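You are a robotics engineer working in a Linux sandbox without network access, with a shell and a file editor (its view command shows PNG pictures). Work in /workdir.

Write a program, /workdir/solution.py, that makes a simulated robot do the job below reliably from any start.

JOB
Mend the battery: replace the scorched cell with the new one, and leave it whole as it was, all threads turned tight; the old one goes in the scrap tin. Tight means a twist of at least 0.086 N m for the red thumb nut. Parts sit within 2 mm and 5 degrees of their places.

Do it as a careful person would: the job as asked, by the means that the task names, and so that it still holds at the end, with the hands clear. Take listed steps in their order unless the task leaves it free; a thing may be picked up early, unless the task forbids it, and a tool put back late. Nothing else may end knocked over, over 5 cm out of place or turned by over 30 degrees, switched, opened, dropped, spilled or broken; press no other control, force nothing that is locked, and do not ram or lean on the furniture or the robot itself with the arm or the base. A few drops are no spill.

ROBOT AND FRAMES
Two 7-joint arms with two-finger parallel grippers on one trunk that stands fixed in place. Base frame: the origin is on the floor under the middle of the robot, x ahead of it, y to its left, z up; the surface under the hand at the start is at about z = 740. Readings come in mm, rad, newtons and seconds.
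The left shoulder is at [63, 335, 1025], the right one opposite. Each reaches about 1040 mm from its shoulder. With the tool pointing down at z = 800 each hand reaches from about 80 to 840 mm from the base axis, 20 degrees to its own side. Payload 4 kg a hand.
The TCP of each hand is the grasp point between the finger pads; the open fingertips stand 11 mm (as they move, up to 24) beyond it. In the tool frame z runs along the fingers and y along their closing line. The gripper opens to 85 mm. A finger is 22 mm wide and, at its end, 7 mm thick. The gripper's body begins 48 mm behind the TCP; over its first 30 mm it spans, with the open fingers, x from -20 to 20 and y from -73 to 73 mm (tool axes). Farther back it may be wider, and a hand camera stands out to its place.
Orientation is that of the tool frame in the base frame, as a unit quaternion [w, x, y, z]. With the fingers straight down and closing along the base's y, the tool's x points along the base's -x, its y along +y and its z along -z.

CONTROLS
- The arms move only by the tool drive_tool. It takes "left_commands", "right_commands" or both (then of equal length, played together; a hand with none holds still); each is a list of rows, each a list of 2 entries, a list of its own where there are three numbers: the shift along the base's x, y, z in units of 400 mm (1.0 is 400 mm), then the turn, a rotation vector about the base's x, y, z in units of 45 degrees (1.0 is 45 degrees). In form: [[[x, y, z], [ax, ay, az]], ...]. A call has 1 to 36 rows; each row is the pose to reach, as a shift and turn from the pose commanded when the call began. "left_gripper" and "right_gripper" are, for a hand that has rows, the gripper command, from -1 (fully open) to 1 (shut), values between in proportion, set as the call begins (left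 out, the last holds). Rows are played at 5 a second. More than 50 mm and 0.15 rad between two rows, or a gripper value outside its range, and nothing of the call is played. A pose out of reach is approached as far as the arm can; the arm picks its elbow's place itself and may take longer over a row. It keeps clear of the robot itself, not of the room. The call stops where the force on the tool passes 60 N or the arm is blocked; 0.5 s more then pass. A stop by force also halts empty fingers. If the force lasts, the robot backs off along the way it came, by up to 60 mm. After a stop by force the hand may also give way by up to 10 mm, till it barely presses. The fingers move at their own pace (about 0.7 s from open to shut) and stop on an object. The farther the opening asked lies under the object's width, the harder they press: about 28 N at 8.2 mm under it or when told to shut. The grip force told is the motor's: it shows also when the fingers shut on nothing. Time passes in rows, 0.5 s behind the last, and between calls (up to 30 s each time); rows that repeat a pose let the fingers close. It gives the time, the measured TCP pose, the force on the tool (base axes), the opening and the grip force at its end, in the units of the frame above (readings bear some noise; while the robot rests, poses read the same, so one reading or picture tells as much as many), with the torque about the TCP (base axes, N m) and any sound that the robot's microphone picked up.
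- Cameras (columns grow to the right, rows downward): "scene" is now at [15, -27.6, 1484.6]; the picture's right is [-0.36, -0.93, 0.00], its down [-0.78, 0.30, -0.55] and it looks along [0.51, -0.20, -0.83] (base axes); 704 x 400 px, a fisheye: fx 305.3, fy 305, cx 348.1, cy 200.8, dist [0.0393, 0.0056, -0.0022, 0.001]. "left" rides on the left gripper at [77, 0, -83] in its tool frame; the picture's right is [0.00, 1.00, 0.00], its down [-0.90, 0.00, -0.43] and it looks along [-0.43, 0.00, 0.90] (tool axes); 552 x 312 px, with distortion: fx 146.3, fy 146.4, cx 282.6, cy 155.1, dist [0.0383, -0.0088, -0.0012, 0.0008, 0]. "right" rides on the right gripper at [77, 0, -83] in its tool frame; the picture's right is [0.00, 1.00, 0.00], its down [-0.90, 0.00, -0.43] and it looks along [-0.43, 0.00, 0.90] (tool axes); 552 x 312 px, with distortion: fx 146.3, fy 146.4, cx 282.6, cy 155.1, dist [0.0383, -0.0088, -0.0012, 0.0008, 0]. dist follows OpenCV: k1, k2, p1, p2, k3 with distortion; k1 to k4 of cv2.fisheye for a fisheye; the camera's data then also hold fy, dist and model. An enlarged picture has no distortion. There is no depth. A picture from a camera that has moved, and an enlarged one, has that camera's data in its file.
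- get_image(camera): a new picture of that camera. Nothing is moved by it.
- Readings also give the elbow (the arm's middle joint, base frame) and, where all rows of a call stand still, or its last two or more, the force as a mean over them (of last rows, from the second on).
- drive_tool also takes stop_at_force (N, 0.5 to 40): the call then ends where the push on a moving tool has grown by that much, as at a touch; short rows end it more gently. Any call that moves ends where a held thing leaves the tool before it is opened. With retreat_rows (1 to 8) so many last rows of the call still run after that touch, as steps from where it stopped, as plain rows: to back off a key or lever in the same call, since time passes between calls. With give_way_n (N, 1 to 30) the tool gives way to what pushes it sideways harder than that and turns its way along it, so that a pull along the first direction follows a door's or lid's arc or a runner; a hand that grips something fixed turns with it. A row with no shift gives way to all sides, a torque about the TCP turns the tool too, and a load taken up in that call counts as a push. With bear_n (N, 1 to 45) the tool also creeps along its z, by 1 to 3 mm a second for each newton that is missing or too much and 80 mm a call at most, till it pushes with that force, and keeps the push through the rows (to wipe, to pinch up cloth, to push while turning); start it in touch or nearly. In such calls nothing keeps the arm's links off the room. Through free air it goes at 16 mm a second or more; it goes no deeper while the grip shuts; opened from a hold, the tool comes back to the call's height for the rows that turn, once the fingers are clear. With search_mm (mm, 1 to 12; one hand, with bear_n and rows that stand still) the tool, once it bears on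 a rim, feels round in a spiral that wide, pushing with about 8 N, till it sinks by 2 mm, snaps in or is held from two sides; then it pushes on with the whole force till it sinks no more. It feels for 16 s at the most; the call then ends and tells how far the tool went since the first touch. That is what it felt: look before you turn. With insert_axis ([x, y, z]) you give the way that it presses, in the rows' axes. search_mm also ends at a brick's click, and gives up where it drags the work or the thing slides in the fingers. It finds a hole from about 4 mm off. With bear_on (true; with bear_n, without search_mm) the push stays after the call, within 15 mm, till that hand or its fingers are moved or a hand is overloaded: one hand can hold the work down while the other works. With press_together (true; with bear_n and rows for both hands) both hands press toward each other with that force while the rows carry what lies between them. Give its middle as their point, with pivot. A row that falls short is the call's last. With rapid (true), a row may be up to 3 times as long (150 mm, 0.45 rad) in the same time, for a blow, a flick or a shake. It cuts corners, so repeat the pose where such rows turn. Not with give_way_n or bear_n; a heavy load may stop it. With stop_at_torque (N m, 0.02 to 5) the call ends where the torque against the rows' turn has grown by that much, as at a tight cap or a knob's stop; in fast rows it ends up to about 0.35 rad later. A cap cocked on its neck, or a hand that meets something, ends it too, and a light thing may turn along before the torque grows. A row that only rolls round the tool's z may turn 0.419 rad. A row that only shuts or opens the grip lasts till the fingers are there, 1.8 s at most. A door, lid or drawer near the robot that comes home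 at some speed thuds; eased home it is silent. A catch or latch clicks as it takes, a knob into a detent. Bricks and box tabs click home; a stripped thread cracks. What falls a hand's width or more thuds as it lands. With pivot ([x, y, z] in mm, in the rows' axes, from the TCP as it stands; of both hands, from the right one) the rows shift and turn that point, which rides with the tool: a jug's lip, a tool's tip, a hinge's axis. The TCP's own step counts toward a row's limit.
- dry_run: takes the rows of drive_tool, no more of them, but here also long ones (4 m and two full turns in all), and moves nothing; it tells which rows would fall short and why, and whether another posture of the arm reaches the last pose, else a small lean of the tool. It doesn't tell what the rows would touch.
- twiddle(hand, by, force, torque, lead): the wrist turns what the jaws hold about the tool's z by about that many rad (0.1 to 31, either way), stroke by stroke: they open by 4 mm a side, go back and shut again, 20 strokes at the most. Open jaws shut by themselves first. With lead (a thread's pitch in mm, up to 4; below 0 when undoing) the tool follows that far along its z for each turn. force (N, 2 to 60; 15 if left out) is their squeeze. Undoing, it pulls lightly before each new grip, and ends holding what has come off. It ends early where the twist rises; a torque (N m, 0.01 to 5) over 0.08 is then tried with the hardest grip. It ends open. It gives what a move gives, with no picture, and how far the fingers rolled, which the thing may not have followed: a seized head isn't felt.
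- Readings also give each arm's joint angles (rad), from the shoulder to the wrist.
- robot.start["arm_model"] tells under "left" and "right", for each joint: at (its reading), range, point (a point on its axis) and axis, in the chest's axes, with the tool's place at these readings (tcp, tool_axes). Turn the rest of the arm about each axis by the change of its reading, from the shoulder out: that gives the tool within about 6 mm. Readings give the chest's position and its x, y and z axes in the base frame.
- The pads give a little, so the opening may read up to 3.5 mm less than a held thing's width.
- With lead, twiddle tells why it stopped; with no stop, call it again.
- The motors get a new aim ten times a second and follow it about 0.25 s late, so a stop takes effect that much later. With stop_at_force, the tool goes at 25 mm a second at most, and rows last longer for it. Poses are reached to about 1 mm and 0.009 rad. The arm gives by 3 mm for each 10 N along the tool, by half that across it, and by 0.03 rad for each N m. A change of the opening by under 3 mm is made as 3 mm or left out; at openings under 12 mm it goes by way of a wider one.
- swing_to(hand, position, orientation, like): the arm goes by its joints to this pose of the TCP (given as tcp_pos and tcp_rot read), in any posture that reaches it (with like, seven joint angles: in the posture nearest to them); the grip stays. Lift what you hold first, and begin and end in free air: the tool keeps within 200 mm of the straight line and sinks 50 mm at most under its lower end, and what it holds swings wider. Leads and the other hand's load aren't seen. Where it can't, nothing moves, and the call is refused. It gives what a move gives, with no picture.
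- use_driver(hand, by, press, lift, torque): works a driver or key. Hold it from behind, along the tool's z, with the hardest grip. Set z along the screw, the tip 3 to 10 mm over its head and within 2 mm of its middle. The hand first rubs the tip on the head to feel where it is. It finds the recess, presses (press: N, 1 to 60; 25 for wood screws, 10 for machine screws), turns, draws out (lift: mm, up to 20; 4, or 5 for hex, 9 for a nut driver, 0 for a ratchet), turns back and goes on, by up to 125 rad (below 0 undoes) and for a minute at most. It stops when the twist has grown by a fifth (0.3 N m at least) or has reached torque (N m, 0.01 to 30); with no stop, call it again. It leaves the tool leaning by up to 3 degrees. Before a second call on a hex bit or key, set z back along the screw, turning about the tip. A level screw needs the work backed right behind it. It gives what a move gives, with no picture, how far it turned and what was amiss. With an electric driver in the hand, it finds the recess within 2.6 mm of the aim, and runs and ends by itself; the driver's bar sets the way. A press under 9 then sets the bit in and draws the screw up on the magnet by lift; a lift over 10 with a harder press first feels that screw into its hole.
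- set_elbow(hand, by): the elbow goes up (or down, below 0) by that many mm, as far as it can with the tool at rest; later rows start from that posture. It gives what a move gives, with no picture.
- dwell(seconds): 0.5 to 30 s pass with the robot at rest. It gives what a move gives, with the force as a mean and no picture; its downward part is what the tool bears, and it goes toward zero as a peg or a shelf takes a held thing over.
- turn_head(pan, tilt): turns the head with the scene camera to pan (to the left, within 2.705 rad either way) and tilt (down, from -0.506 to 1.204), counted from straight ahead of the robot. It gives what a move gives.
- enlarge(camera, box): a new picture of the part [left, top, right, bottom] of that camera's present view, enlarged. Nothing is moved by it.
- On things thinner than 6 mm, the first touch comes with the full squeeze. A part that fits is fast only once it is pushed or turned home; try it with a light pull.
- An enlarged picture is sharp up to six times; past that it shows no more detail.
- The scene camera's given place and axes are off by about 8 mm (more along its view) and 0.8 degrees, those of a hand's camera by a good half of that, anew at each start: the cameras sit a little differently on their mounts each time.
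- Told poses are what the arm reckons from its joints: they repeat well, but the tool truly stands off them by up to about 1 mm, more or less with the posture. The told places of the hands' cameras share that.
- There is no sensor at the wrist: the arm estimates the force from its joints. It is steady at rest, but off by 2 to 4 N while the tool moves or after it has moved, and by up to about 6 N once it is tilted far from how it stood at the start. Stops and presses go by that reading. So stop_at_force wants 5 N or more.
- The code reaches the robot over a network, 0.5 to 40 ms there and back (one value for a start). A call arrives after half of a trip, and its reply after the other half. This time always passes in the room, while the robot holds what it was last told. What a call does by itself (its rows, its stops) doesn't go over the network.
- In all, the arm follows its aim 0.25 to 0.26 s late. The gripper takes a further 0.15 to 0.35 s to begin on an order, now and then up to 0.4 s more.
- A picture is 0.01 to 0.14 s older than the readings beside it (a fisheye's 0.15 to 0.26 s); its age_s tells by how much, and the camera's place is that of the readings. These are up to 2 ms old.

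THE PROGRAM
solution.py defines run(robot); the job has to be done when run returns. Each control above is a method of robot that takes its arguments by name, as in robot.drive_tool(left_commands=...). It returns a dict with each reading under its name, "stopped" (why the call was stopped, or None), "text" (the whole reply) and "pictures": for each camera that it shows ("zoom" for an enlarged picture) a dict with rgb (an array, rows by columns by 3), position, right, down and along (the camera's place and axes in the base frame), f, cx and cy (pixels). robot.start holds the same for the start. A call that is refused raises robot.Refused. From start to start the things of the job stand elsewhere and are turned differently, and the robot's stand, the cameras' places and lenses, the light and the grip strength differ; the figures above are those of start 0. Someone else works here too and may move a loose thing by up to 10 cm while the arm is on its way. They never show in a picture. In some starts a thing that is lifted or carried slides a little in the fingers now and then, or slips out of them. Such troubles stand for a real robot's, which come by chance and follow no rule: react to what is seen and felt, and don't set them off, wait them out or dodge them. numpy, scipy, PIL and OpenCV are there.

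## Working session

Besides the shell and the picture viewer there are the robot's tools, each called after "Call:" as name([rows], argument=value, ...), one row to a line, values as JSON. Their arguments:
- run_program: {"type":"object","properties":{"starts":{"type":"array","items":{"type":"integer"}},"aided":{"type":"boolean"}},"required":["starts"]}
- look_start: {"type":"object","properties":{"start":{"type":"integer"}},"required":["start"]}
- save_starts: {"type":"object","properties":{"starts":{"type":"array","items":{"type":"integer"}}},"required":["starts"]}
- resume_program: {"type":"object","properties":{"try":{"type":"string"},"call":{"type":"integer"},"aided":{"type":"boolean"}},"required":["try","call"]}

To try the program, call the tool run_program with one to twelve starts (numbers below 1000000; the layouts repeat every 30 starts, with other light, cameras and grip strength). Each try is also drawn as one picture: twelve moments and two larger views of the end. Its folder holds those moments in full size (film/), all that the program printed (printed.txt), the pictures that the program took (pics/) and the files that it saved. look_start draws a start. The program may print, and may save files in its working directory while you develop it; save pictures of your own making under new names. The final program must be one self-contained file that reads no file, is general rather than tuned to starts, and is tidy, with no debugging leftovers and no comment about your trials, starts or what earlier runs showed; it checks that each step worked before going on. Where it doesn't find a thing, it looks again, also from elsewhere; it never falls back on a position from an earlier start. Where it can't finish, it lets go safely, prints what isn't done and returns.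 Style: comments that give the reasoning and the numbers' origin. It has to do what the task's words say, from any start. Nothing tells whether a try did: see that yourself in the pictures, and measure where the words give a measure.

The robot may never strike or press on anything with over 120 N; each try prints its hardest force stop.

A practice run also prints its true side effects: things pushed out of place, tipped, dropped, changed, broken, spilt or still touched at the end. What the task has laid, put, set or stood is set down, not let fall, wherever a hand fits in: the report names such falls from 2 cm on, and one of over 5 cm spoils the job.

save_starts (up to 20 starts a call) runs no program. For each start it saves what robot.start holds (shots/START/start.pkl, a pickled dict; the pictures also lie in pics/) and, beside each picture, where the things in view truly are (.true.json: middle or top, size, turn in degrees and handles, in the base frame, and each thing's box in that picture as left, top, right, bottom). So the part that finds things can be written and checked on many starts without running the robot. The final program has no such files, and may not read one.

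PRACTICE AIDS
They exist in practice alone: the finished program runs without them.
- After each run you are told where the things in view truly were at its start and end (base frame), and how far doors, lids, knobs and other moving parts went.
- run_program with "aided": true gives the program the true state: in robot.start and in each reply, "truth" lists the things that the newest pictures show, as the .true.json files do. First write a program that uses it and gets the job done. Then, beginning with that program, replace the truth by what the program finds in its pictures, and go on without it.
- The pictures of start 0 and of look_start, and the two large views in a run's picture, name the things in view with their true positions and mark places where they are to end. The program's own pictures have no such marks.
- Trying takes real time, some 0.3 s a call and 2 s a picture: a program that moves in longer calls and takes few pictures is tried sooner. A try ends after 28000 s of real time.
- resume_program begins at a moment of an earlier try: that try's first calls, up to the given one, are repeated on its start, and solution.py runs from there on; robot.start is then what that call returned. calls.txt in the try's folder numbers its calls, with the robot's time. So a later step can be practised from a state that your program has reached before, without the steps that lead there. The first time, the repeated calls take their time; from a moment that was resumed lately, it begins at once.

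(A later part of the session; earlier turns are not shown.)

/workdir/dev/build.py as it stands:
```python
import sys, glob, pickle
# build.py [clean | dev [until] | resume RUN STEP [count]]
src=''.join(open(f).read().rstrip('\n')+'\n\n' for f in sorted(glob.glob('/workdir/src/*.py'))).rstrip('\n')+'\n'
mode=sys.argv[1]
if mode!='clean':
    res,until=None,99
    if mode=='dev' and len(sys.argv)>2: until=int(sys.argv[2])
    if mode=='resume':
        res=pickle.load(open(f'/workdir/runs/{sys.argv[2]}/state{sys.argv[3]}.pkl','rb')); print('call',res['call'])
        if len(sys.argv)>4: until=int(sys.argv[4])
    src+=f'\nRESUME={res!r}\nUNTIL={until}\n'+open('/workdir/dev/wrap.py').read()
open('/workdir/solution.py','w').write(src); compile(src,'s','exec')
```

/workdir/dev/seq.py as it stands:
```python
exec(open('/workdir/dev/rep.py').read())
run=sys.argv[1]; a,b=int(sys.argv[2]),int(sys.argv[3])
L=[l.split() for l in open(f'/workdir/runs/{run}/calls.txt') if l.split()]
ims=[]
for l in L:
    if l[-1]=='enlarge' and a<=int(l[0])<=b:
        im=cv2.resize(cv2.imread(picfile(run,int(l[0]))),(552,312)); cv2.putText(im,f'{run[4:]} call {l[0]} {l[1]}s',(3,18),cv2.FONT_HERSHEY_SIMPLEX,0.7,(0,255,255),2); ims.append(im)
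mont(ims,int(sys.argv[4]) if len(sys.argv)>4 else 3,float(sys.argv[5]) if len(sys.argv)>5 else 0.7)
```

```bash
cd /workdir && python3 - <<'EOF'
import glob,os
for d in sorted(glob.glob('runs/039_start17[4-6]')+glob.glob('runs/048_*')):
    L=[l.split() for l in open(d+'/calls.txt') if l.split()]
    T=[(int(l[0]),float(l[1])-float(p[1])) for p,l in zip(L,L[1:]) if l[-1]=='twiddle']
    groups=[[T[0]]]
    for a,b in zip(T,T[1:]):
        if b[0]-a[0]>8: groups.append([])
        groups[-1].append(b)
    print(os.path.basename(d), ' | '.join('%d: '%len(g)+' '.join('%.1f'%t for _,t in g[10:] or g) for g in groups))
EOF
grep -h " twidd " runs/*/log.txt | grep "STOP" | sed -E "s/.*rolled: ([-0-9.]*).*strokes: ([0-9]*).*/\1 \2/" | awk '{b=($1<0.05)?"<0.05":($1<0.1)?"<0.1":($1<0.2)?"<0.2":($1<0.35)?"<0.35":">0.35"; c[b" "$2]++} END{for(k in c) print k, c[k]}' | sort; grep -h " twidd " runs/*/log.txt | grep -v STOP | sed -E "s/.*rolled: ([-0-9.]*).*strokes: ([0-9]*).*/\1 \2/" | awk '{printf "%.1f %s\n",$1,$2}' | sort | uniq -c
```

```text
039_start174 13: 9.1 14.1 11.5 | 13: 9.2 14.5 11.4
039_start175 13: 9.2 14.2 11.2 | 13: 9.1 14.1 12.0
039_start176 13: 9.5 14.1 11.6 | 13: 9.1 14.1 11.2
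048_start177 13: 9.7 14.2 11.4 | 13: 9.2 14.1 12.0
048_start178 13: 9.5 14.3 11.6 | 13: 9.2 14.1 11.4
048_start179 13: 9.2 15.5 11.4 | 13: 9.5 14.6 11.1
048_start180 13: 9.4 14.0 11.4 | 13: 9.1 14.1 11.4
048_start181 13: 9.4 13.9 11.4 | 13: 9.4 14.8 12.0
048_start182 13: 9.2 14.1 11.8 | 13: 9.1 14.5 11.3
048_start183 13: 9.2 14.4 11.3 | 13: 9.5 14.1 12.0
048_start184 13: 9.2 14.2 11.2 | 19: 8.0 7.9 8.0 8.1 8.3 8.0 8.3 14.5 12.5
048_start185 13: 9.5 14.3 11.8 | 17: 9.2 15.4 12.4 11.2 12.3 12.6 5.7 | 2: 11.3 11.7
048_start186 13: 9.2 14.1 11.7 | 13: 9.1 14.3 12.0
048_start203 13: 9.2 14.3 11.7 | 13: 9.5 14.3 11.2
<0.05 2 148
<0.2 2 1
<0.35 2 1
>0.35 2 3
>0.35 3 142
      3 0.3 1
     38 1.0 1
     24 1.5 2
     17 2.0 2
   1572 3.1 2
      1 3.1 3
```

```bash
cd /workdir && python3 dev/build.py clean && cmp solution.py runs/048_start185/solution.py && echo same; python3 - <<'EOF'
import glob,os,cv2,numpy as np
exec(open('/workdir/dev/rep.py').read())
def calls(run): return [l.split() for l in open(f'/workdir/runs/{run}/calls.txt') if l.split()]
for run in ('048_start180','048_start181','048_start184','048_start183'):
    L=calls(run); print(run,[int(l[0]) for l in L if l[-1]=='enlarge'][30:95], [int(l[0]) for l in L if l[-1]=='swing_to'])
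EOF
```

```text
same
048_start180 [121, 132, 134, 136, 138, 142, 148, 154, 160, 166, 172, 178, 184, 190, 196, 202, 208, 214, 219, 221, 232, 234, 236, 245, 247, 249, 251, 253, 255, 257, 259, 261, 263, 265, 267, 271, 279, 282, 284, 286, 288, 290, 292, 302, 304, 306, 322, 324, 331, 337, 343, 353, 355, 357, 359, 361, 365, 372, 395, 397, 401, 406, 417, 419, 421] [326, 341]
048_start181 [120, 131, 133, 135, 137, 142, 148, 154, 160, 166, 172, 178, 184, 190, 196, 202, 208, 214, 219, 221, 232, 234, 236, 253, 255, 257, 273, 275, 282, 288, 294, 304, 306, 308, 310, 312, 316, 322, 324, 326, 328, 332, 345, 347, 351, 357, 380, 382, 386, 391, 402, 404, 406, 410, 415, 417, 427, 429, 431, 435, 440, 442, 443, 451, 453] [277, 292]
048_start184 [121, 132, 134, 136, 138, 144, 150, 156, 162, 168, 174, 180, 186, 192, 198, 204, 210, 216, 222, 228, 234, 240, 246, 252, 258, 264, 270, 276, 282, 288, 294, 299, 301, 315, 317, 319, 335, 337, 339, 355, 357, 364, 370, 376, 387, 389, 391, 393, 395, 399, 405, 429, 431, 435, 440, 451, 453, 455, 459, 464, 466, 476, 478, 480, 484] [359, 374]
048_start183 [120, 131, 133, 135, 137, 141, 147, 153, 159, 165, 171, 177, 183, 189, 195, 201, 207, 213, 218, 220, 231, 233, 235, 251, 253, 255, 273, 275, 283, 289, 295, 305, 307, 309, 311, 313, 317, 323, 346, 348, 352, 357, 368, 370, 372, 376, 381, 383, 393, 395, 397, 401, 406, 408, 409, 417, 419, 423, 427, 431, 435, 439, 443, 447, 451] [277, 293]
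```

View /workdir/runs/048_start180/film.png

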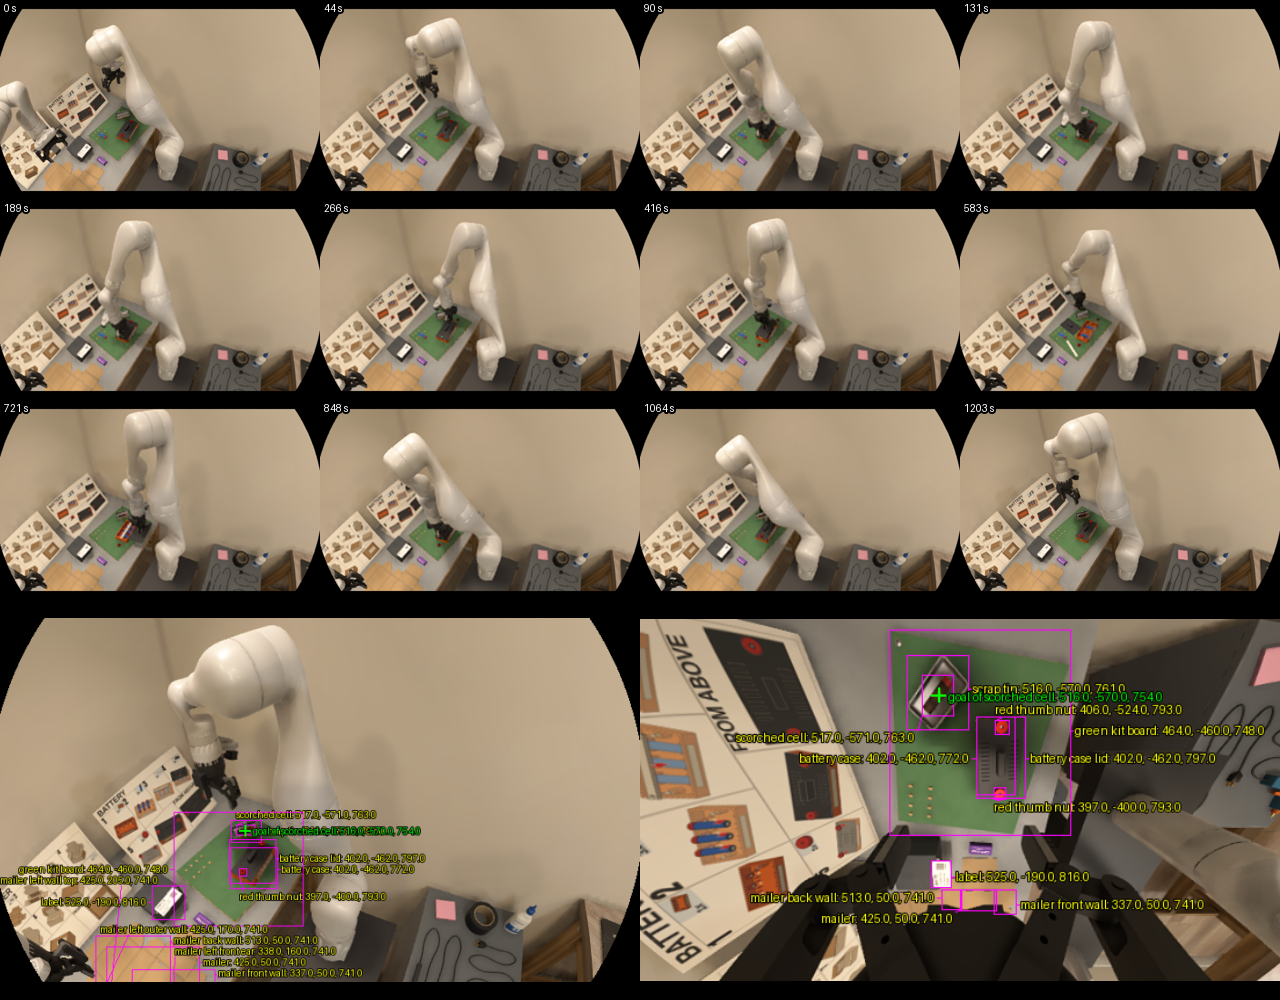

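```bash
cd /workdir && python3 dev/seq.py 048_start180 236 290 4 0.58
```

```text
(no output)
```

View /workdir/v/a.png

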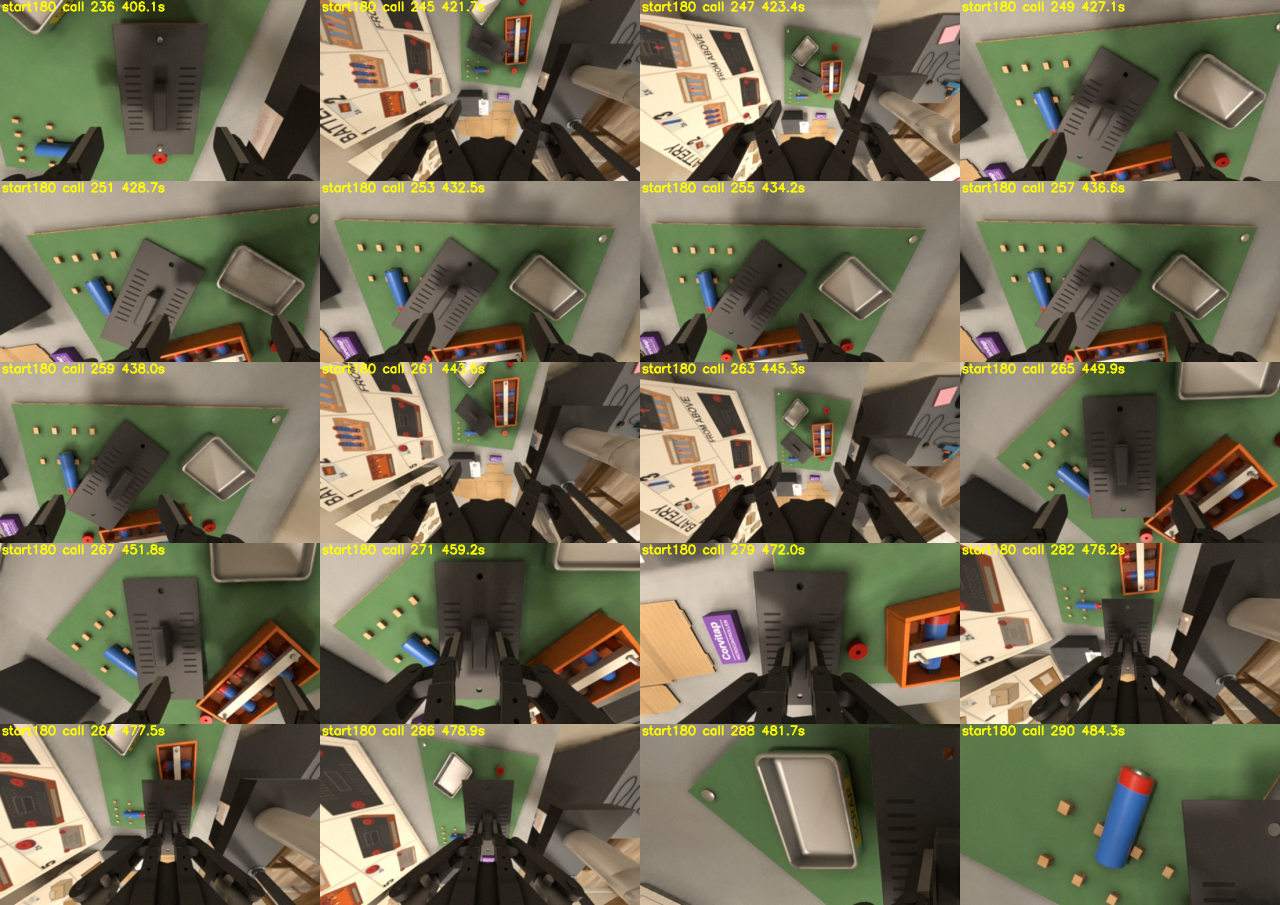

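Call:
run_program(starts=[187,188,189,190,191,192,193,194,195,196])

```text
start 187: the program ran to its end; ended at 1152 s after 570 calls; force stops 0; side effects: none; picture: runs/050_start187/film.png
truly, at the start (base frame, mm): battery case middle [370.0, -423.0, 772.0], turned -76.0 degrees; battery case lid middle [370.0, -423.0, 797.0], turned -76.0 degrees; cell middle [491.0, -317.0, 759.0], turned -84.0 degrees; red thumb nut middle [356.0, -363.0, 793.0], turned -76.0 degrees; red thumb nut middle [385.0, -483.0, 793.0], turned -76.0 degrees; scrap tin top [492.0, -441.0, 754.0], turned -90.0 degrees; scrap tin middle [492.0, -441.0, 761.0], turned -90.0 degrees; label middle [475.0, -140.0, 816.0], turned -90.0 degrees; green kit board middle [406.0, -416.0, 748.0], turned -84.0 degrees; label feeder middle [536.0, -140.0, 777.0], turned -90.0 degrees; mailer right lid wing middle [550.0, 0.0, 741.0], turned to 0.0 degrees (shut 90.0, open 0.0); battery leaflet middle [731.0, -438.0, 873.0], turned -82.0 degrees; mailer right back ear middle [462.0, -10.0, 741.0], turned to 0.0 degrees (shut 90.0, open 0.0); mailer lid middle [549.0, 100.0, 741.0], turned to -0.0 degrees (shut 90.0, open 0.0); mailer leaflet middle [786.0, 100.0, 873.0], turned -90.0 degrees; mailer back wall middle [463.0, 100.0, 741.0], turned to -0.0 degrees (shut 90.0, open 0.0)
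truly, at the end (base frame, mm): battery case middle [375.0, -421.0, 772.0], turned -76.0 degrees; battery case lid middle [376.0, -421.0, 797.0], turned -76.0 degrees; cell middle [375.0, -421.0, 765.0], turned -76.0 degrees; red thumb nut middle [361.0, -361.0, 793.0], turned 79.0 degrees; red thumb nut middle [390.0, -481.0, 793.0], turned 94.0 degrees; scorched cell middle [474.0, -440.0, 763.0], turned 0.0 degrees; scrap tin top [491.0, -441.0, 754.0], turned -90.0 degrees; green kit board middle [406.0, -416.0, 748.0], turned -84.0 degrees; scrap tin middle [491.0, -441.0, 761.0], turned -90.0 degrees; mailer middle [375.0, 100.0, 741.0], turned -90.0 degrees; mailer front wall middle [287.0, 100.0, 741.0], turned to 0.0 degrees (shut 90.0, open 0.0); mailer back wall middle [463.0, 100.0, 741.0], turned to -0.0 degrees (shut 90.0, open 0.0); mailer right outer wall middle [375.0, -20.0, 741.0], turned to -0.0 degrees (shut 90.0, open 0.0); mailer left outer wall middle [375.0, 220.0, 741.0], turned to -0.0 degrees (shut 90.0, open 0.0); mailer right back ear middle [462.0, -10.0, 741.0], turned to 0.0 degrees (shut 90.0, open 0.0); mailer right front ear middle [288.0, -10.0, 741.0], turned to -0.0 degrees (shut 90.0, open 0.0)
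truly, parts that move: mailer right lid wing turns from 90 (shut) to 0 (open) degrees: 0 at the start, 0 to 0 on the way, 0 at the end; mailer right back ear turns from 90 (shut) to 0 (open) degrees: 0 at the start, 0 to 0 on the way, 0 at the end; mailer lid turns from 90 (shut) to 0 (open) degrees: -0 at the start, -0 to -0 on the way, -0 at the end; mailer back wall turns from 90 (shut) to 0 (open) degrees: -0 at the start, -0 to -0 on the way, -0 at the end; mailer front wall turns from 90 (shut) to 0 (open) degrees: 0 at the start, 0 to 0 on the way, 0 at the end; mailer left outer wall turns from 90 (shut) to 0 (open) degrees: -0 at the start, -0 to -0 on the way, -0 at the end; mailer right outer wall turns from 90 (shut) to 0 (open) degrees: -0 at the start, -0 to -0 on the way, -0 at the end; mailer left back ear turns from 90 (shut) to 0 (open) degrees: 0 at the start, 0 to 0 on the way, 0 at the end
screw on the right nut: the right nut is no longer where it was seen
The battery is mended.

start 188: the program ran to its end; ended at 1178 s after 574 calls; force stops 0; side effects: none; picture: runs/050_start188/film.png
truly, at the start (base frame, mm): battery case middle [469.0, -516.0, 772.0], turned -81.0 degrees; battery case lid middle [469.0, -516.0, 797.0], turned -81.0 degrees; cell middle [670.0, -337.0, 759.0], turned 74.0 degrees; red thumb nut middle [459.0, -455.0, 793.0], turned -81.0 degrees; red thumb nut middle [478.0, -577.0, 793.0], turned -81.0 degrees; scrap tin top [642.0, -503.0, 754.0], turned -128.0 degrees; mailer front wall middle [387.0, 0.0, 741.0], turned to 0.0 degrees (shut 90.0, open 0.0); mailer middle [475.0, 0.0, 741.0], turned -90.0 degrees; mailer right front ear middle [388.0, -110.0, 741.0], turned to -0.0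 degrees (shut 90.0, open 0.0); mailer left front ear middle [388.0, 110.0, 741.0], turned to -0.0 degrees (shut 90.0, open 0.0); mailer right outer wall middle [475.0, -120.0, 741.0], turned to -0.0 degrees (shut 90.0, open 0.0); mailer left outer wall middle [475.0, 120.0, 741.0], turned to -0.0 degrees (shut 90.0, open 0.0); mailer right wall top middle [475.0, -155.0, 741.0], turned to 0.0 degrees (shut 90.0, open 0.0); mailer back wall middle [563.0, 0.0, 741.0], turned to -0.0 degrees (shut 90.0, open 0.0); mailer left wall top middle [475.0, 155.0, 741.0], turned to 0.0 degrees (shut 90.0, open 0.0); mailer right inner wall middle [475.0, -189.0, 741.0], turned to 0.0 degrees (shut 90.0, open 0.0)
truly, at the end (base frame, mm): battery case middle [455.0, -517.0, 772.0], turned -84.0 degrees; battery case lid middle [455.0, -517.0, 797.0], turned -83.0 degrees; red thumb nut middle [449.0, -455.0, 793.0], turned 64.0 degrees; red thumb nut middle [462.0, -579.0, 793.0], turned 64.0 degrees; scorched cell middle [642.0, -506.0, 763.0], turned 142.0 degrees; scrap tin top [643.0, -504.0, 754.0], turned -128.0 degrees; green kit board middle [521.0, -494.0, 748.0], turned -91.0 degrees; scrap tin middle [643.0, -504.0, 761.0], turned -128.0 degrees; mailer left front ear middle [388.0, 110.0, 741.0], turned to -0.0 degrees (shut 90.0, open 0.0); label middle [575.0, -240.0, 816.0], turned -90.0 degrees; mailer front wall middle [387.0, 0.0, 741.0], turned to 0.0 degrees (shut 90.0, open 0.0); mailer left outer wall middle [475.0, 120.0, 741.0], turned to -0.0 degrees (shut 90.0, open 0.0); mailer left wall top middle [475.0, 155.0, 741.0], turned to 0.0 degrees (shut 90.0, open 0.0); mailer left inner wall middle [475.0, 189.0, 741.0], turned to 0.0 degrees (shut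 90.0, open 0.0); mailer middle [475.0, 0.0, 741.0], turned -90.0 degrees; microcontroller middle [475.0, -262.0, 748.0], turned -4.0 degrees
truly, parts that move: mailer front wall turns from 90 (shut) to 0 (open) degrees: 0 at the start, 0 to 0 on the way, 0 at the end; mailer right front ear turns from 90 (shut) to 0 (open) degrees: -0 at the start, -0 to -0 on the way, -0 at the end; mailer left front ear turns from 90 (shut) to 0 (open) degrees: -0 at the start, -0 to -0 on the way, -0 at the end; mailer right outer wall turns from 90 (shut) to 0 (open) degrees: -0 at the start, -0 to -0 on the way, -0 at the end; mailer left outer wall turns from 90 (shut) to 0 (open) degrees: -0 at the start, -0 to -0 on the way, -0 at the end; mailer right wall top turns from 90 (shut) to 0 (open) degrees: 0 at the start, 0 to 0 on the way, 0 at the end; mailer back wall turns from 90 (shut) to 0 (open) degrees: -0 at the start, -0 to -0 on the way, -0 at the end; mailer left wall top turns from 90 (shut) to 0 (open) degrees: 0 at the start, 0 to 0 on the way, 0 at the end
The battery is mended.

start 189: the program ran to its end; ended at 1176 s after 580 calls; force stops 0; side effects: none; picture: runs/050_start189/film.png
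truly, at the start (base frame, mm): battery case middle [430.0, -461.0, 772.0], turned -96.0 degrees; battery case lid middle [430.0, -461.0, 797.0], turned -96.0 degrees; cell middle [497.0, -616.0, 759.0], turned 179.0 degrees; red thumb nut middle [436.0, -399.0, 793.0], turned -96.0 degrees; red thumb nut middle [423.0, -523.0, 793.0], turned -96.0 degrees; scrap tin top [587.0, -524.0, 754.0], turned -141.0 degrees; label middle [525.0, -190.0, 816.0], turned -90.0 degrees; scrap tin middle [587.0, -524.0, 761.0], turned -141.0 degrees; mailer right outer wall middle [425.0, -70.0, 741.0], turned to -0.0 degrees (shut 90.0, open 0.0); mailer right wall top middle [425.0, -105.0, 741.0], turned to 0.0 degrees (shut 90.0, open 0.0); green kit board middle [474.0, -474.0, 748.0], turned -91.0 degrees; mailer right back ear middle [512.0, -60.0, 741.0], turned to 0.0 degrees (shut 90.0, open 0.0); mailer right inner wall middle [425.0, -139.0, 741.0], turned to 0.0 degrees (shut 90.0, open 0.0); label feeder middle [586.0, -190.0, 777.0], turned -90.0 degrees; mailer right front ear middle [338.0, -60.0, 741.0], turned to -0.0 degrees (shut 90.0, open 0.0); microcontroller middle [425.0, -212.0, 748.0], turned -4.0 degrees
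truly, at the end (base frame, mm): battery case middle [433.0, -457.0, 772.0], turned -97.0 degrees; battery case lid middle [432.0, -456.0, 797.0], turned -97.0 degrees; cell middle [433.0, -457.0, 765.0], turned -97.0 degrees; red thumb nut middle [440.0, -395.0, 793.0], turned 47.0 degrees; red thumb nut middle [425.0, -518.0, 793.0], turned 61.0 degrees; scorched cell middle [586.0, -523.0, 763.0], turned -51.0 degrees; scrap tin top [586.0, -522.0, 754.0], turned -141.0 degrees; green kit board middle [474.0, -474.0, 748.0], turned -91.0 degrees; scrap tin middle [586.0, -522.0, 761.0], turned -141.0 degrees; mailer front wall middle [337.0, 50.0, 741.0], turned to 0.0 degrees (shut 90.0, open 0.0); mailer left front ear middle [338.0, 160.0, 741.0], turned to -0.0 degrees (shut 90.0, open 0.0); mailer middle [425.0, 50.0, 741.0], turned -90.0 degrees; mailer left outer wall middle [425.0, 170.0, 741.0], turned to -0.0 degrees (shut 90.0, open 0.0); mailer left wall top middle [425.0, 205.0, 741.0], turned to 0.0 degrees (shut 90.0, open 0.0); mailer back wall middle [513.0, 50.0, 741.0], turned to -0.0 degrees (shut 90.0, open 0.0); mailer left inner wall middle [425.0, 239.0, 741.0], turned to 0.0 degrees (shut 90.0, open 0.0)
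truly, parts that move: mailer right outer wall turns from 90 (shut) to 0 (open) degrees: -0 at the start, -0 to -0 on the way, -0 at the end; mailer right wall top turns from 90 (shut) to 0 (open) degrees: 0 at the start, 0 to 0 on the way, 0 at the end; mailer right back ear turns from 90 (shut) to 0 (open) degrees: 0 at the start, 0 to 0 on the way, 0 at the end; mailer right inner wall turns from 90 (shut) to 0 (open) degrees: 0 at the start, 0 to 0 on the way, 0 at the end; mailer right front ear turns from 90 (shut) to 0 (open) degrees: -0 at the start, -0 to -0 on the way, -0 at the end; mailer front wall turns from 90 (shut) to 0 (open) degrees: 0 at the start, 0 to 0 on the way, 0 at the end; mailer left front ear turns from 90 (shut) to 0 (open) degrees: -0 at the start, -0 to -0 on the way, -0 at the end; mailer left outer wall turns from 90 (shut) to 0 (open) degrees: -0 at the start, -0 to -0 on the way, -0 at the end
The battery is mended.

start 190: the program ran to its end; ended at 1265 s after 619 calls; force stops 0; side effects: none; picture: runs/050_start190/film.png
truly, at the start (base frame, mm): battery case middle [438.0, -497.0, 772.0], turned -66.0 degrees; battery case lid middle [438.0, -497.0, 797.0], turned -66.0 degrees; cell middle [539.0, -329.0, 759.0], turned 67.0 degrees; red thumb nut middle [413.0, -441.0, 793.0], turned -66.0 degrees; red thumb nut middle [464.0, -554.0, 793.0], turned -66.0 degrees; scrap tin top [598.0, -447.0, 754.0], turned -10.0 degrees; mailer right front ear middle [338.0, -60.0, 741.0], turned to -0.0 degrees (shut 90.0, open 0.0); mailer front wall middle [337.0, 50.0, 741.0], turned to 0.0 degrees (shut 90.0, open 0.0); mailer right outer wall middle [425.0, -70.0, 741.0], turned to -0.0 degrees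 (shut 90.0, open 0.0); mailer middle [425.0, 50.0, 741.0], turned -90.0 degrees; mailer right wall top middle [425.0, -105.0, 741.0], turned to 0.0 degrees (shut 90.0, open 0.0); label middle [525.0, -190.0, 816.0], turned -90.0 degrees; mailer right inner wall middle [425.0, -139.0, 741.0], turned to 0.0 degrees (shut 90.0, open 0.0); mailer right back ear middle [512.0, -60.0, 741.0], turned to 0.0 degrees (shut 90.0, open 0.0); green kit board middle [498.0, -468.0, 748.0], turned -92.0 degrees; mailer back wall middle [513.0, 50.0, 741.0], turned to -0.0 degrees (shut 90.0, open 0.0)
truly, at the end (base frame, mm): battery case middle [430.0, -492.0, 772.0], turned -70.0 degrees; battery case lid middle [430.0, -493.0, 797.0], turned -70.0 degrees; cell middle [430.0, -492.0, 765.0], turned -69.0 degrees; red thumb nut middle [409.0, -434.0, 793.0], turned 71.0 degrees; red thumb nut middle [451.0, -550.0, 793.0], turned 88.0 degrees; scorched cell middle [602.0, -431.0, 763.0], turned 80.0 degrees; scrap tin top [598.0, -447.0, 754.0], turned -10.0 degrees; green kit board middle [498.0, -468.0, 748.0], turned -92.0 degrees; scrap tin middle [598.0, -447.0, 761.0], turned -10.0 degrees; mailer front wall middle [337.0, 50.0, 741.0], turned to 0.0 degrees (shut 90.0, open 0.0); mailer middle [425.0, 50.0, 741.0], turned -90.0 degrees; mailer left front ear middle [338.0, 160.0, 741.0], turned to -0.0 degrees (shut 90.0, open 0.0); mailer left outer wall middle [425.0, 170.0, 741.0], turned to -0.0 degrees (shut 90.0, open 0.0); mailer left wall top middle [425.0, 205.0, 741.0], turned to 0.0 degrees (shut 90.0, open 0.0); label middle [525.0, -190.0, 816.0], turned -90.0 degrees; mailer back wall middle [513.0, 50.0, 741.0], turned to -0.0 degrees (shut 90.0, open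 0.0)
truly, parts that move: mailer right front ear turns from 90 (shut) to 0 (open) degrees: -0 at the start, -0 to -0 on the way, -0 at the end; mailer front wall turns from 90 (shut) to 0 (open) degrees: 0 at the start, 0 to 0 on the way, 0 at the end; mailer right outer wall turns from 90 (shut) to 0 (open) degrees: -0 at the start, -0 to -0 on the way, -0 at the end; mailer right wall top turns from 90 (shut) to 0 (open) degrees: 0 at the start, 0 to 0 on the way, 0 at the end; mailer right inner wall turns from 90 (shut) to 0 (open) degrees: 0 at the start, 0 to 0 on the way, 0 at the end; mailer right back ear turns from 90 (shut) to 0 (open) degrees: 0 at the start, 0 to 0 on the way, 0 at the end; mailer back wall turns from 90 (shut) to 0 (open) degrees: -0 at the start, -0 to -0 on the way, -0 at the end; mailer left front ear turns from 90 (shut) to 0 (open) degrees: -0 at the start, -0 to -0 on the way, -0 at the end
fit the new cell: the new cell does not sit in its clips, or lies the wrong way round
The battery is mended.

start 191: the program ran to its end; ended at 1162 s after 562 calls; force stops 0; side effects: none; picture: runs/050_start191/film.png
truly, at the start (base frame, mm): battery case middle [435.0, -574.0, 772.0], turned -79.0 degrees; battery case lid middle [435.0, -574.0, 797.0], turned -79.0 degrees; cell middle [462.0, -439.0, 759.0], turned 126.0 degrees; red thumb nut middle [423.0, -513.0, 793.0], turned -79.0 degrees; red thumb nut middle [446.0, -635.0, 793.0], turned -79.0 degrees; scrap tin top [561.0, -603.0, 754.0], turned -174.0 degrees; label middle [525.0, -240.0, 816.0], turned -90.0 degrees; mailer back wall middle [513.0, 0.0, 741.0], turned to -0.0 degrees (shut 90.0, open 0.0); scrap tin middle [561.0, -603.0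, 761.0], turned -174.0 degrees; mailer lid middle [599.0, 0.0, 741.0], turned to -0.0 degrees (shut 90.0, open 0.0); green kit board middle [472.0, -519.0, 748.0], turned -95.0 degrees; mailer right back ear middle [512.0, -110.0, 741.0], turned to 0.0 degrees (shut 90.0, open 0.0); mailer right lid wing middle [600.0, -100.0, 741.0], turned to 0.0 degrees (shut 90.0, open 0.0); mailer middle [425.0, 0.0, 741.0], turned -90.0 degrees; label feeder middle [586.0, -240.0, 777.0], turned -90.0 degrees; mailer right outer wall middle [425.0, -120.0, 741.0], turned to -0.0 degrees (shut 90.0, open 0.0)
truly, at the end (base frame, mm): battery case middle [439.0, -577.0, 772.0], turned -74.0 degrees; battery case lid middle [440.0, -577.0, 797.0], turned -74.0 degrees; cell middle [439.0, -577.0, 765.0], turned 105.0 degrees; red thumb nut middle [423.0, -517.0, 793.0], turned 62.0 degrees; red thumb nut middle [456.0, -637.0, 793.0], turned 77.0 degrees; scorched cell middle [562.0, -603.0, 763.0], turned -85.0 degrees; scrap tin top [561.0, -603.0, 754.0], turned -174.0 degrees; green kit board middle [472.0, -519.0, 748.0], turned -95.0 degrees; scrap tin middle [561.0, -603.0, 761.0], turned -174.0 degrees; mailer left front ear middle [338.0, 110.0, 741.0], turned to -0.0 degrees (shut 90.0, open 0.0); mailer left outer wall middle [425.0, 120.0, 741.0], turned to -0.0 degrees (shut 90.0, open 0.0); mailer left wall top middle [425.0, 155.0, 741.0], turned to 0.0 degrees (shut 90.0, open 0.0); mailer left inner wall middle [425.0, 189.0, 741.0], turned to 0.0 degrees (shut 90.0, open 0.0); mailer front wall middle [337.0, 0.0, 741.0], turned to 0.0 degrees (shut 90.0, open 0.0); mailer middle [425.0, 0.0, 741.0], turned -90.0 degrees; mailer left back ear middle [512.0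, 110.0, 741.0], turned to 0.0 degrees (shut 90.0, open 0.0)
truly, parts that move: mailer back wall turns from 90 (shut) to 0 (open) degrees: -0 at the start, -0 to -0 on the way, -0 at the end; mailer lid turns from 90 (shut) to 0 (open) degrees: -0 at the start, -0 to -0 on the way, -0 at the end; mailer right back ear turns from 90 (shut) to 0 (open) degrees: 0 at the start, 0 to 0 on the way, 0 at the end; mailer right lid wing turns from 90 (shut) to 0 (open) degrees: 0 at the start, 0 to 0 on the way, 0 at the end; mailer right outer wall turns from 90 (shut) to 0 (open) degrees: -0 at the start, -0 to -0 on the way, -0 at the end; mailer left front ear turns from 90 (shut) to 0 (open) degrees: -0 at the start, -0 to -0 on the way, -0 at the end; mailer left outer wall turns from 90 (shut) to 0 (open) degrees: -0 at the start, -0 to -0 on the way, -0 at the end; mailer left wall top turns from 90 (shut) to 0 (open) degrees: 0 at the start, 0 to 0 on the way, 0 at the end
The battery is mended.

start 192: the program ran to its end; ended at 1115 s after 556 calls; force stops 0; side effects: none; picture: runs/050_start192/film.png
truly, at the start (base frame, mm): battery case middle [437.0, -553.0, 772.0], turned -105.0 degrees; battery case lid middle [437.0, -553.0, 797.0], turned -105.0 degrees; cell middle [590.0, -439.0, 759.0], turned -3.0 degrees; red thumb nut middle [454.0, -493.0, 793.0], turned -105.0 degrees; red thumb nut middle [421.0, -613.0, 793.0], turned -105.0 degrees; scrap tin top [448.0, -397.0, 754.0], turned -75.0 degrees; green kit board middle [470.0, -532.0, 748.0], turned -80.0 degrees; scrap tin middle [448.0, -397.0, 761.0], turned -75.0 degrees; mailer lid middle [599.0, 0.0, 741.0], turned to -0.0 degrees (shut 90.0, open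 0.0); mailer back wall middle [513.0, 0.0, 741.0], turned to -0.0 degrees (shut 90.0, open 0.0); mailer right lid wing middle [600.0, -100.0, 741.0], turned to 0.0 degrees (shut 90.0, open 0.0); mailer tuck flap middle [682.0, 0.0, 741.0], turned to -0.0 degrees (shut 90.0, open 0.0); mailer left lid wing middle [600.0, 100.0, 741.0], turned to 0.0 degrees (shut 90.0, open 0.0); mailer right back ear middle [512.0, -110.0, 741.0], turned to 0.0 degrees (shut 90.0, open 0.0); mailer left back ear middle [512.0, 110.0, 741.0], turned to 0.0 degrees (shut 90.0, open 0.0); mailer leaflet middle [836.0, 0.0, 873.0], turned -90.0 degrees
truly, at the end (base frame, mm): battery case middle [436.0, -546.0, 772.0], turned -110.0 degrees; battery case lid middle [437.0, -547.0, 797.0], turned -110.0 degrees; cell middle [436.0, -546.0, 765.0], turned -110.0 degrees; red thumb nut middle [457.0, -488.0, 793.0], turned 31.0 degrees; red thumb nut middle [415.0, -605.0, 793.0], turned 48.0 degrees; scorched cell middle [440.0, -399.0, 763.0], turned -165.0 degrees; scrap tin top [448.0, -397.0, 754.0], turned -75.0 degrees; green kit board middle [470.0, -532.0, 748.0], turned -80.0 degrees; scrap tin middle [448.0, -397.0, 761.0], turned -75.0 degrees; mailer left front ear middle [338.0, 110.0, 741.0], turned to -0.0 degrees (shut 90.0, open 0.0); mailer left outer wall middle [425.0, 120.0, 741.0], turned to -0.0 degrees (shut 90.0, open 0.0); mailer left wall top middle [425.0, 155.0, 741.0], turned to 0.0 degrees (shut 90.0, open 0.0); mailer left inner wall middle [425.0, 189.0, 741.0], turned to 0.0 degrees (shut 90.0, open 0.0); mailer front wall middle [337.0, 0.0, 741.0], turned to 0.0 degrees (shut 90.0, open 0.0); mailer middle [425.0, 0.0, 741.0], turned -90.0 degrees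; mailer left back ear middle [512.0, 110.0, 741.0], turned to 0.0 degrees (shut 90.0, open 0.0)
truly, parts that move: mailer lid turns from 90 (shut) to 0 (open) degrees: -0 at the start, -0 to -0 on the way, -0 at the end; mailer back wall turns from 90 (shut) to 0 (open) degrees: -0 at the start, -0 to -0 on the way, -0 at the end; mailer right lid wing turns from 90 (shut) to 0 (open) degrees: 0 at the start, 0 to 0 on the way, 0 at the end; mailer tuck flap turns from 90 (shut) to 0 (open) degrees: -0 at the start, -0 to -0 on the way, -0 at the end; mailer left lid wing turns from 90 (shut) to 0 (open) degrees: 0 at the start, 0 to 0 on the way, 0 at the end; mailer right back ear turns from 90 (shut) to 0 (open) degrees: 0 at the start, 0 to 0 on the way, 0 at the end; mailer left back ear turns from 90 (shut) to 0 (open) degrees: 0 at the start, 0 to 0 on the way, 0 at the end; mailer left front ear turns from 90 (shut) to 0 (open) degrees: -0 at the start, -0 to -0 on the way, -0 at the end
The battery is mended.

start 193: the program ran to its end; ended at 1143 s after 554 calls; force stops 0; side effects: none; picture: runs/050_start193/film.png
truly, at the start (base frame, mm): battery case middle [395.0, -475.0, 772.0], turned -53.0 degrees; battery case lid middle [395.0, -475.0, 797.0], turned -53.0 degrees; cell middle [481.0, -319.0, 759.0], turned -162.0 degrees; red thumb nut middle [358.0, -425.0, 793.0], turned -53.0 degrees; red thumb nut middle [432.0, -524.0, 793.0], turned -53.0 degrees; scrap tin top [550.0, -429.0, 754.0], turned 37.0 degrees; label middle [475.0, -140.0, 816.0], turned -90.0 degrees; mailer right wall top middle [375.0, -55.0, 741.0], turned to 0.0 degrees (shut 90.0, open 0.0); mailer right outer wall middle [375.0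, -20.0, 741.0], turned to -0.0 degrees (shut 90.0, open 0.0); mailer right inner wall middle [375.0, -89.0, 741.0], turned to 0.0 degrees (shut 90.0, open 0.0); mailer right front ear middle [288.0, -10.0, 741.0], turned to -0.0 degrees (shut 90.0, open 0.0); mailer right back ear middle [462.0, -10.0, 741.0], turned to 0.0 degrees (shut 90.0, open 0.0); microcontroller middle [375.0, -162.0, 748.0], turned -4.0 degrees; label feeder middle [536.0, -140.0, 777.0], turned -90.0 degrees; mailer middle [375.0, 100.0, 741.0], turned -90.0 degrees; mailer front wall middle [287.0, 100.0, 741.0], turned to 0.0 degrees (shut 90.0, open 0.0)
truly, at the end (base frame, mm): battery case middle [391.0, -469.0, 772.0], turned -55.0 degrees; battery case lid middle [391.0, -468.0, 797.0], turned -55.0 degrees; cell middle [391.0, -469.0, 765.0], turned -55.0 degrees; red thumb nut middle [356.0, -418.0, 793.0], turned 98.0 degrees; red thumb nut middle [427.0, -520.0, 793.0], turned 88.0 degrees; scorched cell middle [549.0, -428.0, 763.0], turned -54.0 degrees; scrap tin top [549.0, -429.0, 754.0], turned 37.0 degrees; green kit board middle [443.0, -437.0, 748.0], turned -89.0 degrees; scrap tin middle [549.0, -429.0, 761.0], turned 37.0 degrees; mailer middle [375.0, 100.0, 741.0], turned -90.0 degrees; mailer back wall middle [463.0, 100.0, 741.0], turned to -0.0 degrees (shut 90.0, open 0.0); mailer front wall middle [287.0, 100.0, 741.0], turned to 0.0 degrees (shut 90.0, open 0.0); mailer left outer wall middle [375.0, 220.0, 741.0], turned to -0.0 degrees (shut 90.0, open 0.0); mailer right outer wall middle [375.0, -20.0, 741.0], turned to -0.0 degrees (shut 90.0, open 0.0); mailer left back ear middle [462.0, 210.0, 741.0], turned to 0.0 degrees (shut 90.0, open 0.0);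 mailer left front ear middle [288.0, 210.0, 741.0], turned to -0.0 degrees (shut 90.0, open 0.0)
truly, parts that move: mailer right wall top turns from 90 (shut) to 0 (open) degrees: 0 at the start, 0 to 0 on the way, 0 at the end; mailer right outer wall turns from 90 (shut) to 0 (open) degrees: -0 at the start, -0 to -0 on the way, -0 at the end; mailer right inner wall turns from 90 (shut) to 0 (open) degrees: 0 at the start, 0 to 0 on the way, 0 at the end; mailer right front ear turns from 90 (shut) to 0 (open) degrees: -0 at the start, -0 to -0 on the way, -0 at the end; mailer right back ear turns from 90 (shut) to 0 (open) degrees: 0 at the start, 0 to 0 on the way, 0 at the end; mailer front wall turns from 90 (shut) to 0 (open) degrees: 0 at the start, 0 to 0 on the way, 0 at the end; mailer back wall turns from 90 (shut) to 0 (open) degrees: -0 at the start, -0 to -0 on the way, -0 at the end; mailer left outer wall turns from 90 (shut) to 0 (open) degrees: -0 at the start, -0 to -0 on the way, -0 at the end
The battery is mended.

start 194: the program ran to its end; ended at 1154 s after 559 calls; force stops 0; side effects: none; picture: runs/050_start194/film.png
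truly, at the start (base frame, mm): battery case middle [443.0, -512.0, 772.0], turned -72.0 degrees; battery case lid middle [443.0, -512.0, 797.0], turned -72.0 degrees; cell middle [488.0, -325.0, 759.0], turned 8.0 degrees; red thumb nut middle [424.0, -453.0, 793.0], turned -72.0 degrees; red thumb nut middle [463.0, -571.0, 793.0], turned -72.0 degrees; scrap tin top [583.0, -484.0, 754.0], turned -175.0 degrees; label middle [525.0, -190.0, 816.0], turned -90.0 degrees; label feeder middle [586.0, -190.0, 777.0], turned -90.0 degrees; mailer right back ear middle [512.0, -60.0, 741.0], turned to 0.0 degrees (shut 90.0, open 0.0); mailer right lid wing middle [600.0, -50.0, 741.0], turned to 0.0 degrees (shut 90.0, open 0.0); mailer right wall top middle [425.0, -105.0, 741.0], turned to 0.0 degrees (shut 90.0, open 0.0); mailer right outer wall middle [425.0, -70.0, 741.0], turned to -0.0 degrees (shut 90.0, open 0.0); mailer right inner wall middle [425.0, -139.0, 741.0], turned to 0.0 degrees (shut 90.0, open 0.0); green kit board middle [505.0, -479.0, 748.0], turned -88.0 degrees; scrap tin middle [583.0, -484.0, 761.0], turned -175.0 degrees; mailer back wall middle [513.0, 50.0, 741.0], turned to -0.0 degrees (shut 90.0, open 0.0)
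truly, at the end (base frame, mm): battery case middle [443.0, -505.0, 772.0], turned -71.0 degrees; battery case lid middle [443.0, -505.0, 797.0], turned -71.0 degrees; cell middle [443.0, -505.0, 765.0], turned -70.0 degrees; red thumb nut middle [422.0, -447.0, 793.0], turned 71.0 degrees; red thumb nut middle [463.0, -564.0, 793.0], turned 85.0 degrees; scorched cell middle [582.0, -482.0, 763.0], turned -85.0 degrees; scrap tin top [583.0, -483.0, 754.0], turned -175.0 degrees; green kit board middle [505.0, -479.0, 748.0], turned -88.0 degrees; scrap tin middle [583.0, -483.0, 761.0], turned -175.0 degrees; mailer front wall middle [337.0, 50.0, 741.0], turned to 0.0 degrees (shut 90.0, open 0.0); mailer middle [425.0, 50.0, 741.0], turned -90.0 degrees; mailer left front ear middle [338.0, 160.0, 741.0], turned to -0.0 degrees (shut 90.0, open 0.0); mailer left outer wall middle [425.0, 170.0, 741.0], turned to -0.0 degrees (shut 90.0, open 0.0); mailer left wall top middle [425.0, 205.0, 741.0], turned to 0.0 degrees (shut 90.0, open 0.0); mailer back wall middle [513.0, 50.0, 741.0], turned to -0.0 degrees (shut 90.0, open 0.0); mailer left inner wall middle [425.0, 239.0, 741.0], turned to 0.0 degrees (shut 90.0, open 0.0)
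truly, parts that move: mailer right back ear turns from 90 (shut) to 0 (open) degrees: 0 at the start, 0 to 0 on the way, 0 at the end; mailer right lid wing turns from 90 (shut) to 0 (open) degrees: 0 at the start, 0 to 0 on the way, 0 at the end; mailer right wall top turns from 90 (shut) to 0 (open) degrees: 0 at the start, 0 to 0 on the way, 0 at the end; mailer right outer wall turns from 90 (shut) to 0 (open) degrees: -0 at the start, -0 to -0 on the way, -0 at the end; mailer right inner wall turns from 90 (shut) to 0 (open) degrees: 0 at the start, 0 to 0 on the way, 0 at the end; mailer back wall turns from 90 (shut) to 0 (open) degrees: -0 at the start, -0 to -0 on the way, -0 at the end; mailer front wall turns from 90 (shut) to 0 (open) degrees: 0 at the start, 0 to 0 on the way, 0 at the end; mailer left front ear turns from 90 (shut) to 0 (open) degrees: -0 at the start, -0 to -0 on the way, -0 at the end
The battery is mended.

start 195: the program ran to its end; ended at 1143 s after 558 calls; force stops 0; side effects: none; picture: runs/050_start195/film.png
truly, at the start (base frame, mm): battery case middle [383.0, -532.0, 772.0], turned -80.0 degrees; battery case lid middle [383.0, -532.0, 797.0], turned -80.0 degrees; cell middle [514.0, -366.0, 759.0], turned 148.0 degrees; red thumb nut middle [373.0, -470.0, 793.0], turned -80.0 degrees; red thumb nut middle [393.0, -593.0, 793.0], turned -80.0 degrees; scrap tin top [530.0, -505.0, 754.0], turned -154.0 degrees; mailer right front ear middle [338.0, -60.0, 741.0], turned to -0.0 degrees (shut 90.0, open 0.0); mailer right outer wall middle [425.0, -70.0, 741.0], turned to -0.0 degrees (shut 90.0, open 0.0); mailer right wall top middle [425.0, -105.0, 741.0], turned to 0.0 degrees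 (shut 90.0, open 0.0); mailer front wall middle [337.0, 50.0, 741.0], turned to 0.0 degrees (shut 90.0, open 0.0); mailer middle [425.0, 50.0, 741.0], turned -90.0 degrees; label middle [525.0, -190.0, 816.0], turned -90.0 degrees; mailer right inner wall middle [425.0, -139.0, 741.0], turned to 0.0 degrees (shut 90.0, open 0.0); scrap tin middle [530.0, -505.0, 761.0], turned -154.0 degrees; mailer right back ear middle [512.0, -60.0, 741.0], turned to 0.0 degrees (shut 90.0, open 0.0); green kit board middle [457.0, -463.0, 748.0], turned -100.0 degrees
truly, at the end (base frame, mm): battery case middle [370.0, -530.0, 772.0], turned -81.0 degrees; battery case lid middle [370.0, -531.0, 797.0], turned -80.0 degrees; cell middle [370.0, -530.0, 765.0], turned -80.0 degrees; red thumb nut middle [360.0, -469.0, 793.0], turned 62.0 degrees; red thumb nut middle [380.0, -592.0, 793.0], turned 76.0 degrees; scorched cell middle [534.0, -512.0, 763.0], turned -64.0 degrees; scrap tin top [530.0, -505.0, 754.0], turned -154.0 degrees; green kit board middle [457.0, -464.0, 748.0], turned -100.0 degrees; scrap tin middle [530.0, -505.0, 761.0], turned -154.0 degrees; mailer front wall middle [337.0, 50.0, 741.0], turned to 0.0 degrees (shut 90.0, open 0.0); mailer left front ear middle [338.0, 160.0, 741.0], turned to -0.0 degrees (shut 90.0, open 0.0); mailer middle [425.0, 50.0, 741.0], turned -90.0 degrees; mailer left outer wall middle [425.0, 170.0, 741.0], turned to -0.0 degrees (shut 90.0, open 0.0); mailer left wall top middle [425.0, 205.0, 741.0], turned to 0.0 degrees (shut 90.0, open 0.0); label middle [525.0, -190.0, 816.0], turned -90.0 degrees; mailer back wall middle [513.0, 50.0, 741.0], turned to -0.0 degrees (shut 90.0, open 0.0)
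truly, parts that move: mailer right front ear turns from 90 (shut) to 0 (open) degrees: -0 at the start, -0 to -0 on the way, -0 at the end; mailer right outer wall turns from 90 (shut) to 0 (open) degrees: -0 at the start, -0 to -0 on the way, -0 at the end; mailer right wall top turns from 90 (shut) to 0 (open) degrees: 0 at the start, 0 to 0 on the way, 0 at the end; mailer front wall turns from 90 (shut) to 0 (open) degrees: 0 at the start, 0 to 0 on the way, 0 at the end; mailer right inner wall turns from 90 (shut) to 0 (open) degrees: 0 at the start, 0 to 0 on the way, 0 at the end; mailer right back ear turns from 90 (shut) to 0 (open) degrees: 0 at the start, 0 to 0 on the way, 0 at the end; mailer left front ear turns from 90 (shut) to 0 (open) degrees: -0 at the start, -0 to -0 on the way, -0 at the end; mailer left outer wall turns from 90 (shut) to 0 (open) degrees: -0 at the start, -0 to -0 on the way, -0 at the end
The battery is mended.

start 196: the program ran to its end; ended at 1152 s after 566 calls; force stops 0; side effects: none; picture: runs/050_start196/film.png
truly, at the start (base frame, mm): battery case middle [367.0, -554.0, 772.0], turned -81.0 degrees; battery case lid middle [367.0, -554.0, 797.0], turned -81.0 degrees; cell middle [527.0, -454.0, 759.0], turned 164.0 degrees; red thumb nut middle [358.0, -492.0, 793.0], turned -81.0 degrees; red thumb nut middle [377.0, -615.0, 793.0], turned -81.0 degrees; scrap tin top [508.0, -602.0, 754.0], turned -85.0 degrees; mailer middle [375.0, 0.0, 741.0], turned -90.0 degrees; scrap tin middle [508.0, -602.0, 761.0], turned -85.0 degrees; mailer right outer wall middle [375.0, -120.0, 741.0], turned to -0.0 degrees (shut 90.0, open 0.0); mailer front wall middle [287.0, 0.0, 741.0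], turned to 0.0 degrees (shut 90.0, open 0.0); mailer back wall middle [463.0, 0.0, 741.0], turned to -0.0 degrees (shut 90.0, open 0.0); label middle [475.0, -240.0, 816.0], turned -90.0 degrees; mailer right front ear middle [288.0, -110.0, 741.0], turned to -0.0 degrees (shut 90.0, open 0.0); mailer right wall top middle [375.0, -155.0, 741.0], turned to 0.0 degrees (shut 90.0, open 0.0); mailer right back ear middle [462.0, -110.0, 741.0], turned to 0.0 degrees (shut 90.0, open 0.0); mailer right inner wall middle [375.0, -189.0, 741.0], turned to 0.0 degrees (shut 90.0, open 0.0)
truly, at the end (base frame, mm): battery case middle [358.0, -554.0, 772.0], turned -83.0 degrees; battery case lid middle [358.0, -554.0, 797.0], turned -83.0 degrees; cell middle [358.0, -554.0, 765.0], turned -82.0 degrees; red thumb nut middle [350.0, -492.0, 793.0], turned 54.0 degrees; red thumb nut middle [366.0, -615.0, 793.0], turned 72.0 degrees; scorched cell middle [511.0, -603.0, 763.0], turned -175.0 degrees; scrap tin top [510.0, -602.0, 754.0], turned -85.0 degrees; green kit board middle [399.0, -512.0, 748.0], turned -85.0 degrees; scrap tin middle [510.0, -602.0, 761.0], turned -85.0 degrees; mailer left outer wall middle [375.0, 120.0, 741.0], turned to -0.0 degrees (shut 90.0, open 0.0); mailer left wall top middle [375.0, 155.0, 741.0], turned to 0.0 degrees (shut 90.0, open 0.0); mailer left front ear middle [288.0, 110.0, 741.0], turned to -0.0 degrees (shut 90.0, open 0.0); mailer left back ear middle [462.0, 110.0, 741.0], turned to 0.0 degrees (shut 90.0, open 0.0); mailer left inner wall middle [375.0, 189.0, 741.0], turned to 0.0 degrees (shut 90.0, open 0.0); mailer middle [375.0, 0.0, 741.0], turned -90.0 degrees; mailer front wall middle [287.0, 0.0, 741.0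], turned to 0.0 degrees (shut 90.0, open 0.0)
truly, parts that move: mailer right outer wall turns from 90 (shut) to 0 (open) degrees: -0 at the start, -0 to -0 on the way, -0 at the end; mailer front wall turns from 90 (shut) to 0 (open) degrees: 0 at the start, 0 to 0 on the way, 0 at the end; mailer back wall turns from 90 (shut) to 0 (open) degrees: -0 at the start, -0 to -0 on the way, -0 at the end; mailer right front ear turns from 90 (shut) to 0 (open) degrees: -0 at the start, -0 to -0 on the way, -0 at the end; mailer right wall top turns from 90 (shut) to 0 (open) degrees: 0 at the start, 0 to 0 on the way, 0 at the end; mailer right back ear turns from 90 (shut) to 0 (open) degrees: 0 at the start, 0 to 0 on the way, 0 at the end; mailer right inner wall turns from 90 (shut) to 0 (open) degrees: 0 at the start, 0 to 0 on the way, 0 at the end; mailer left outer wall turns from 90 (shut) to 0 (open) degrees: -0 at the start, -0 to -0 on the way, -0 at the end
The battery is mended.
```

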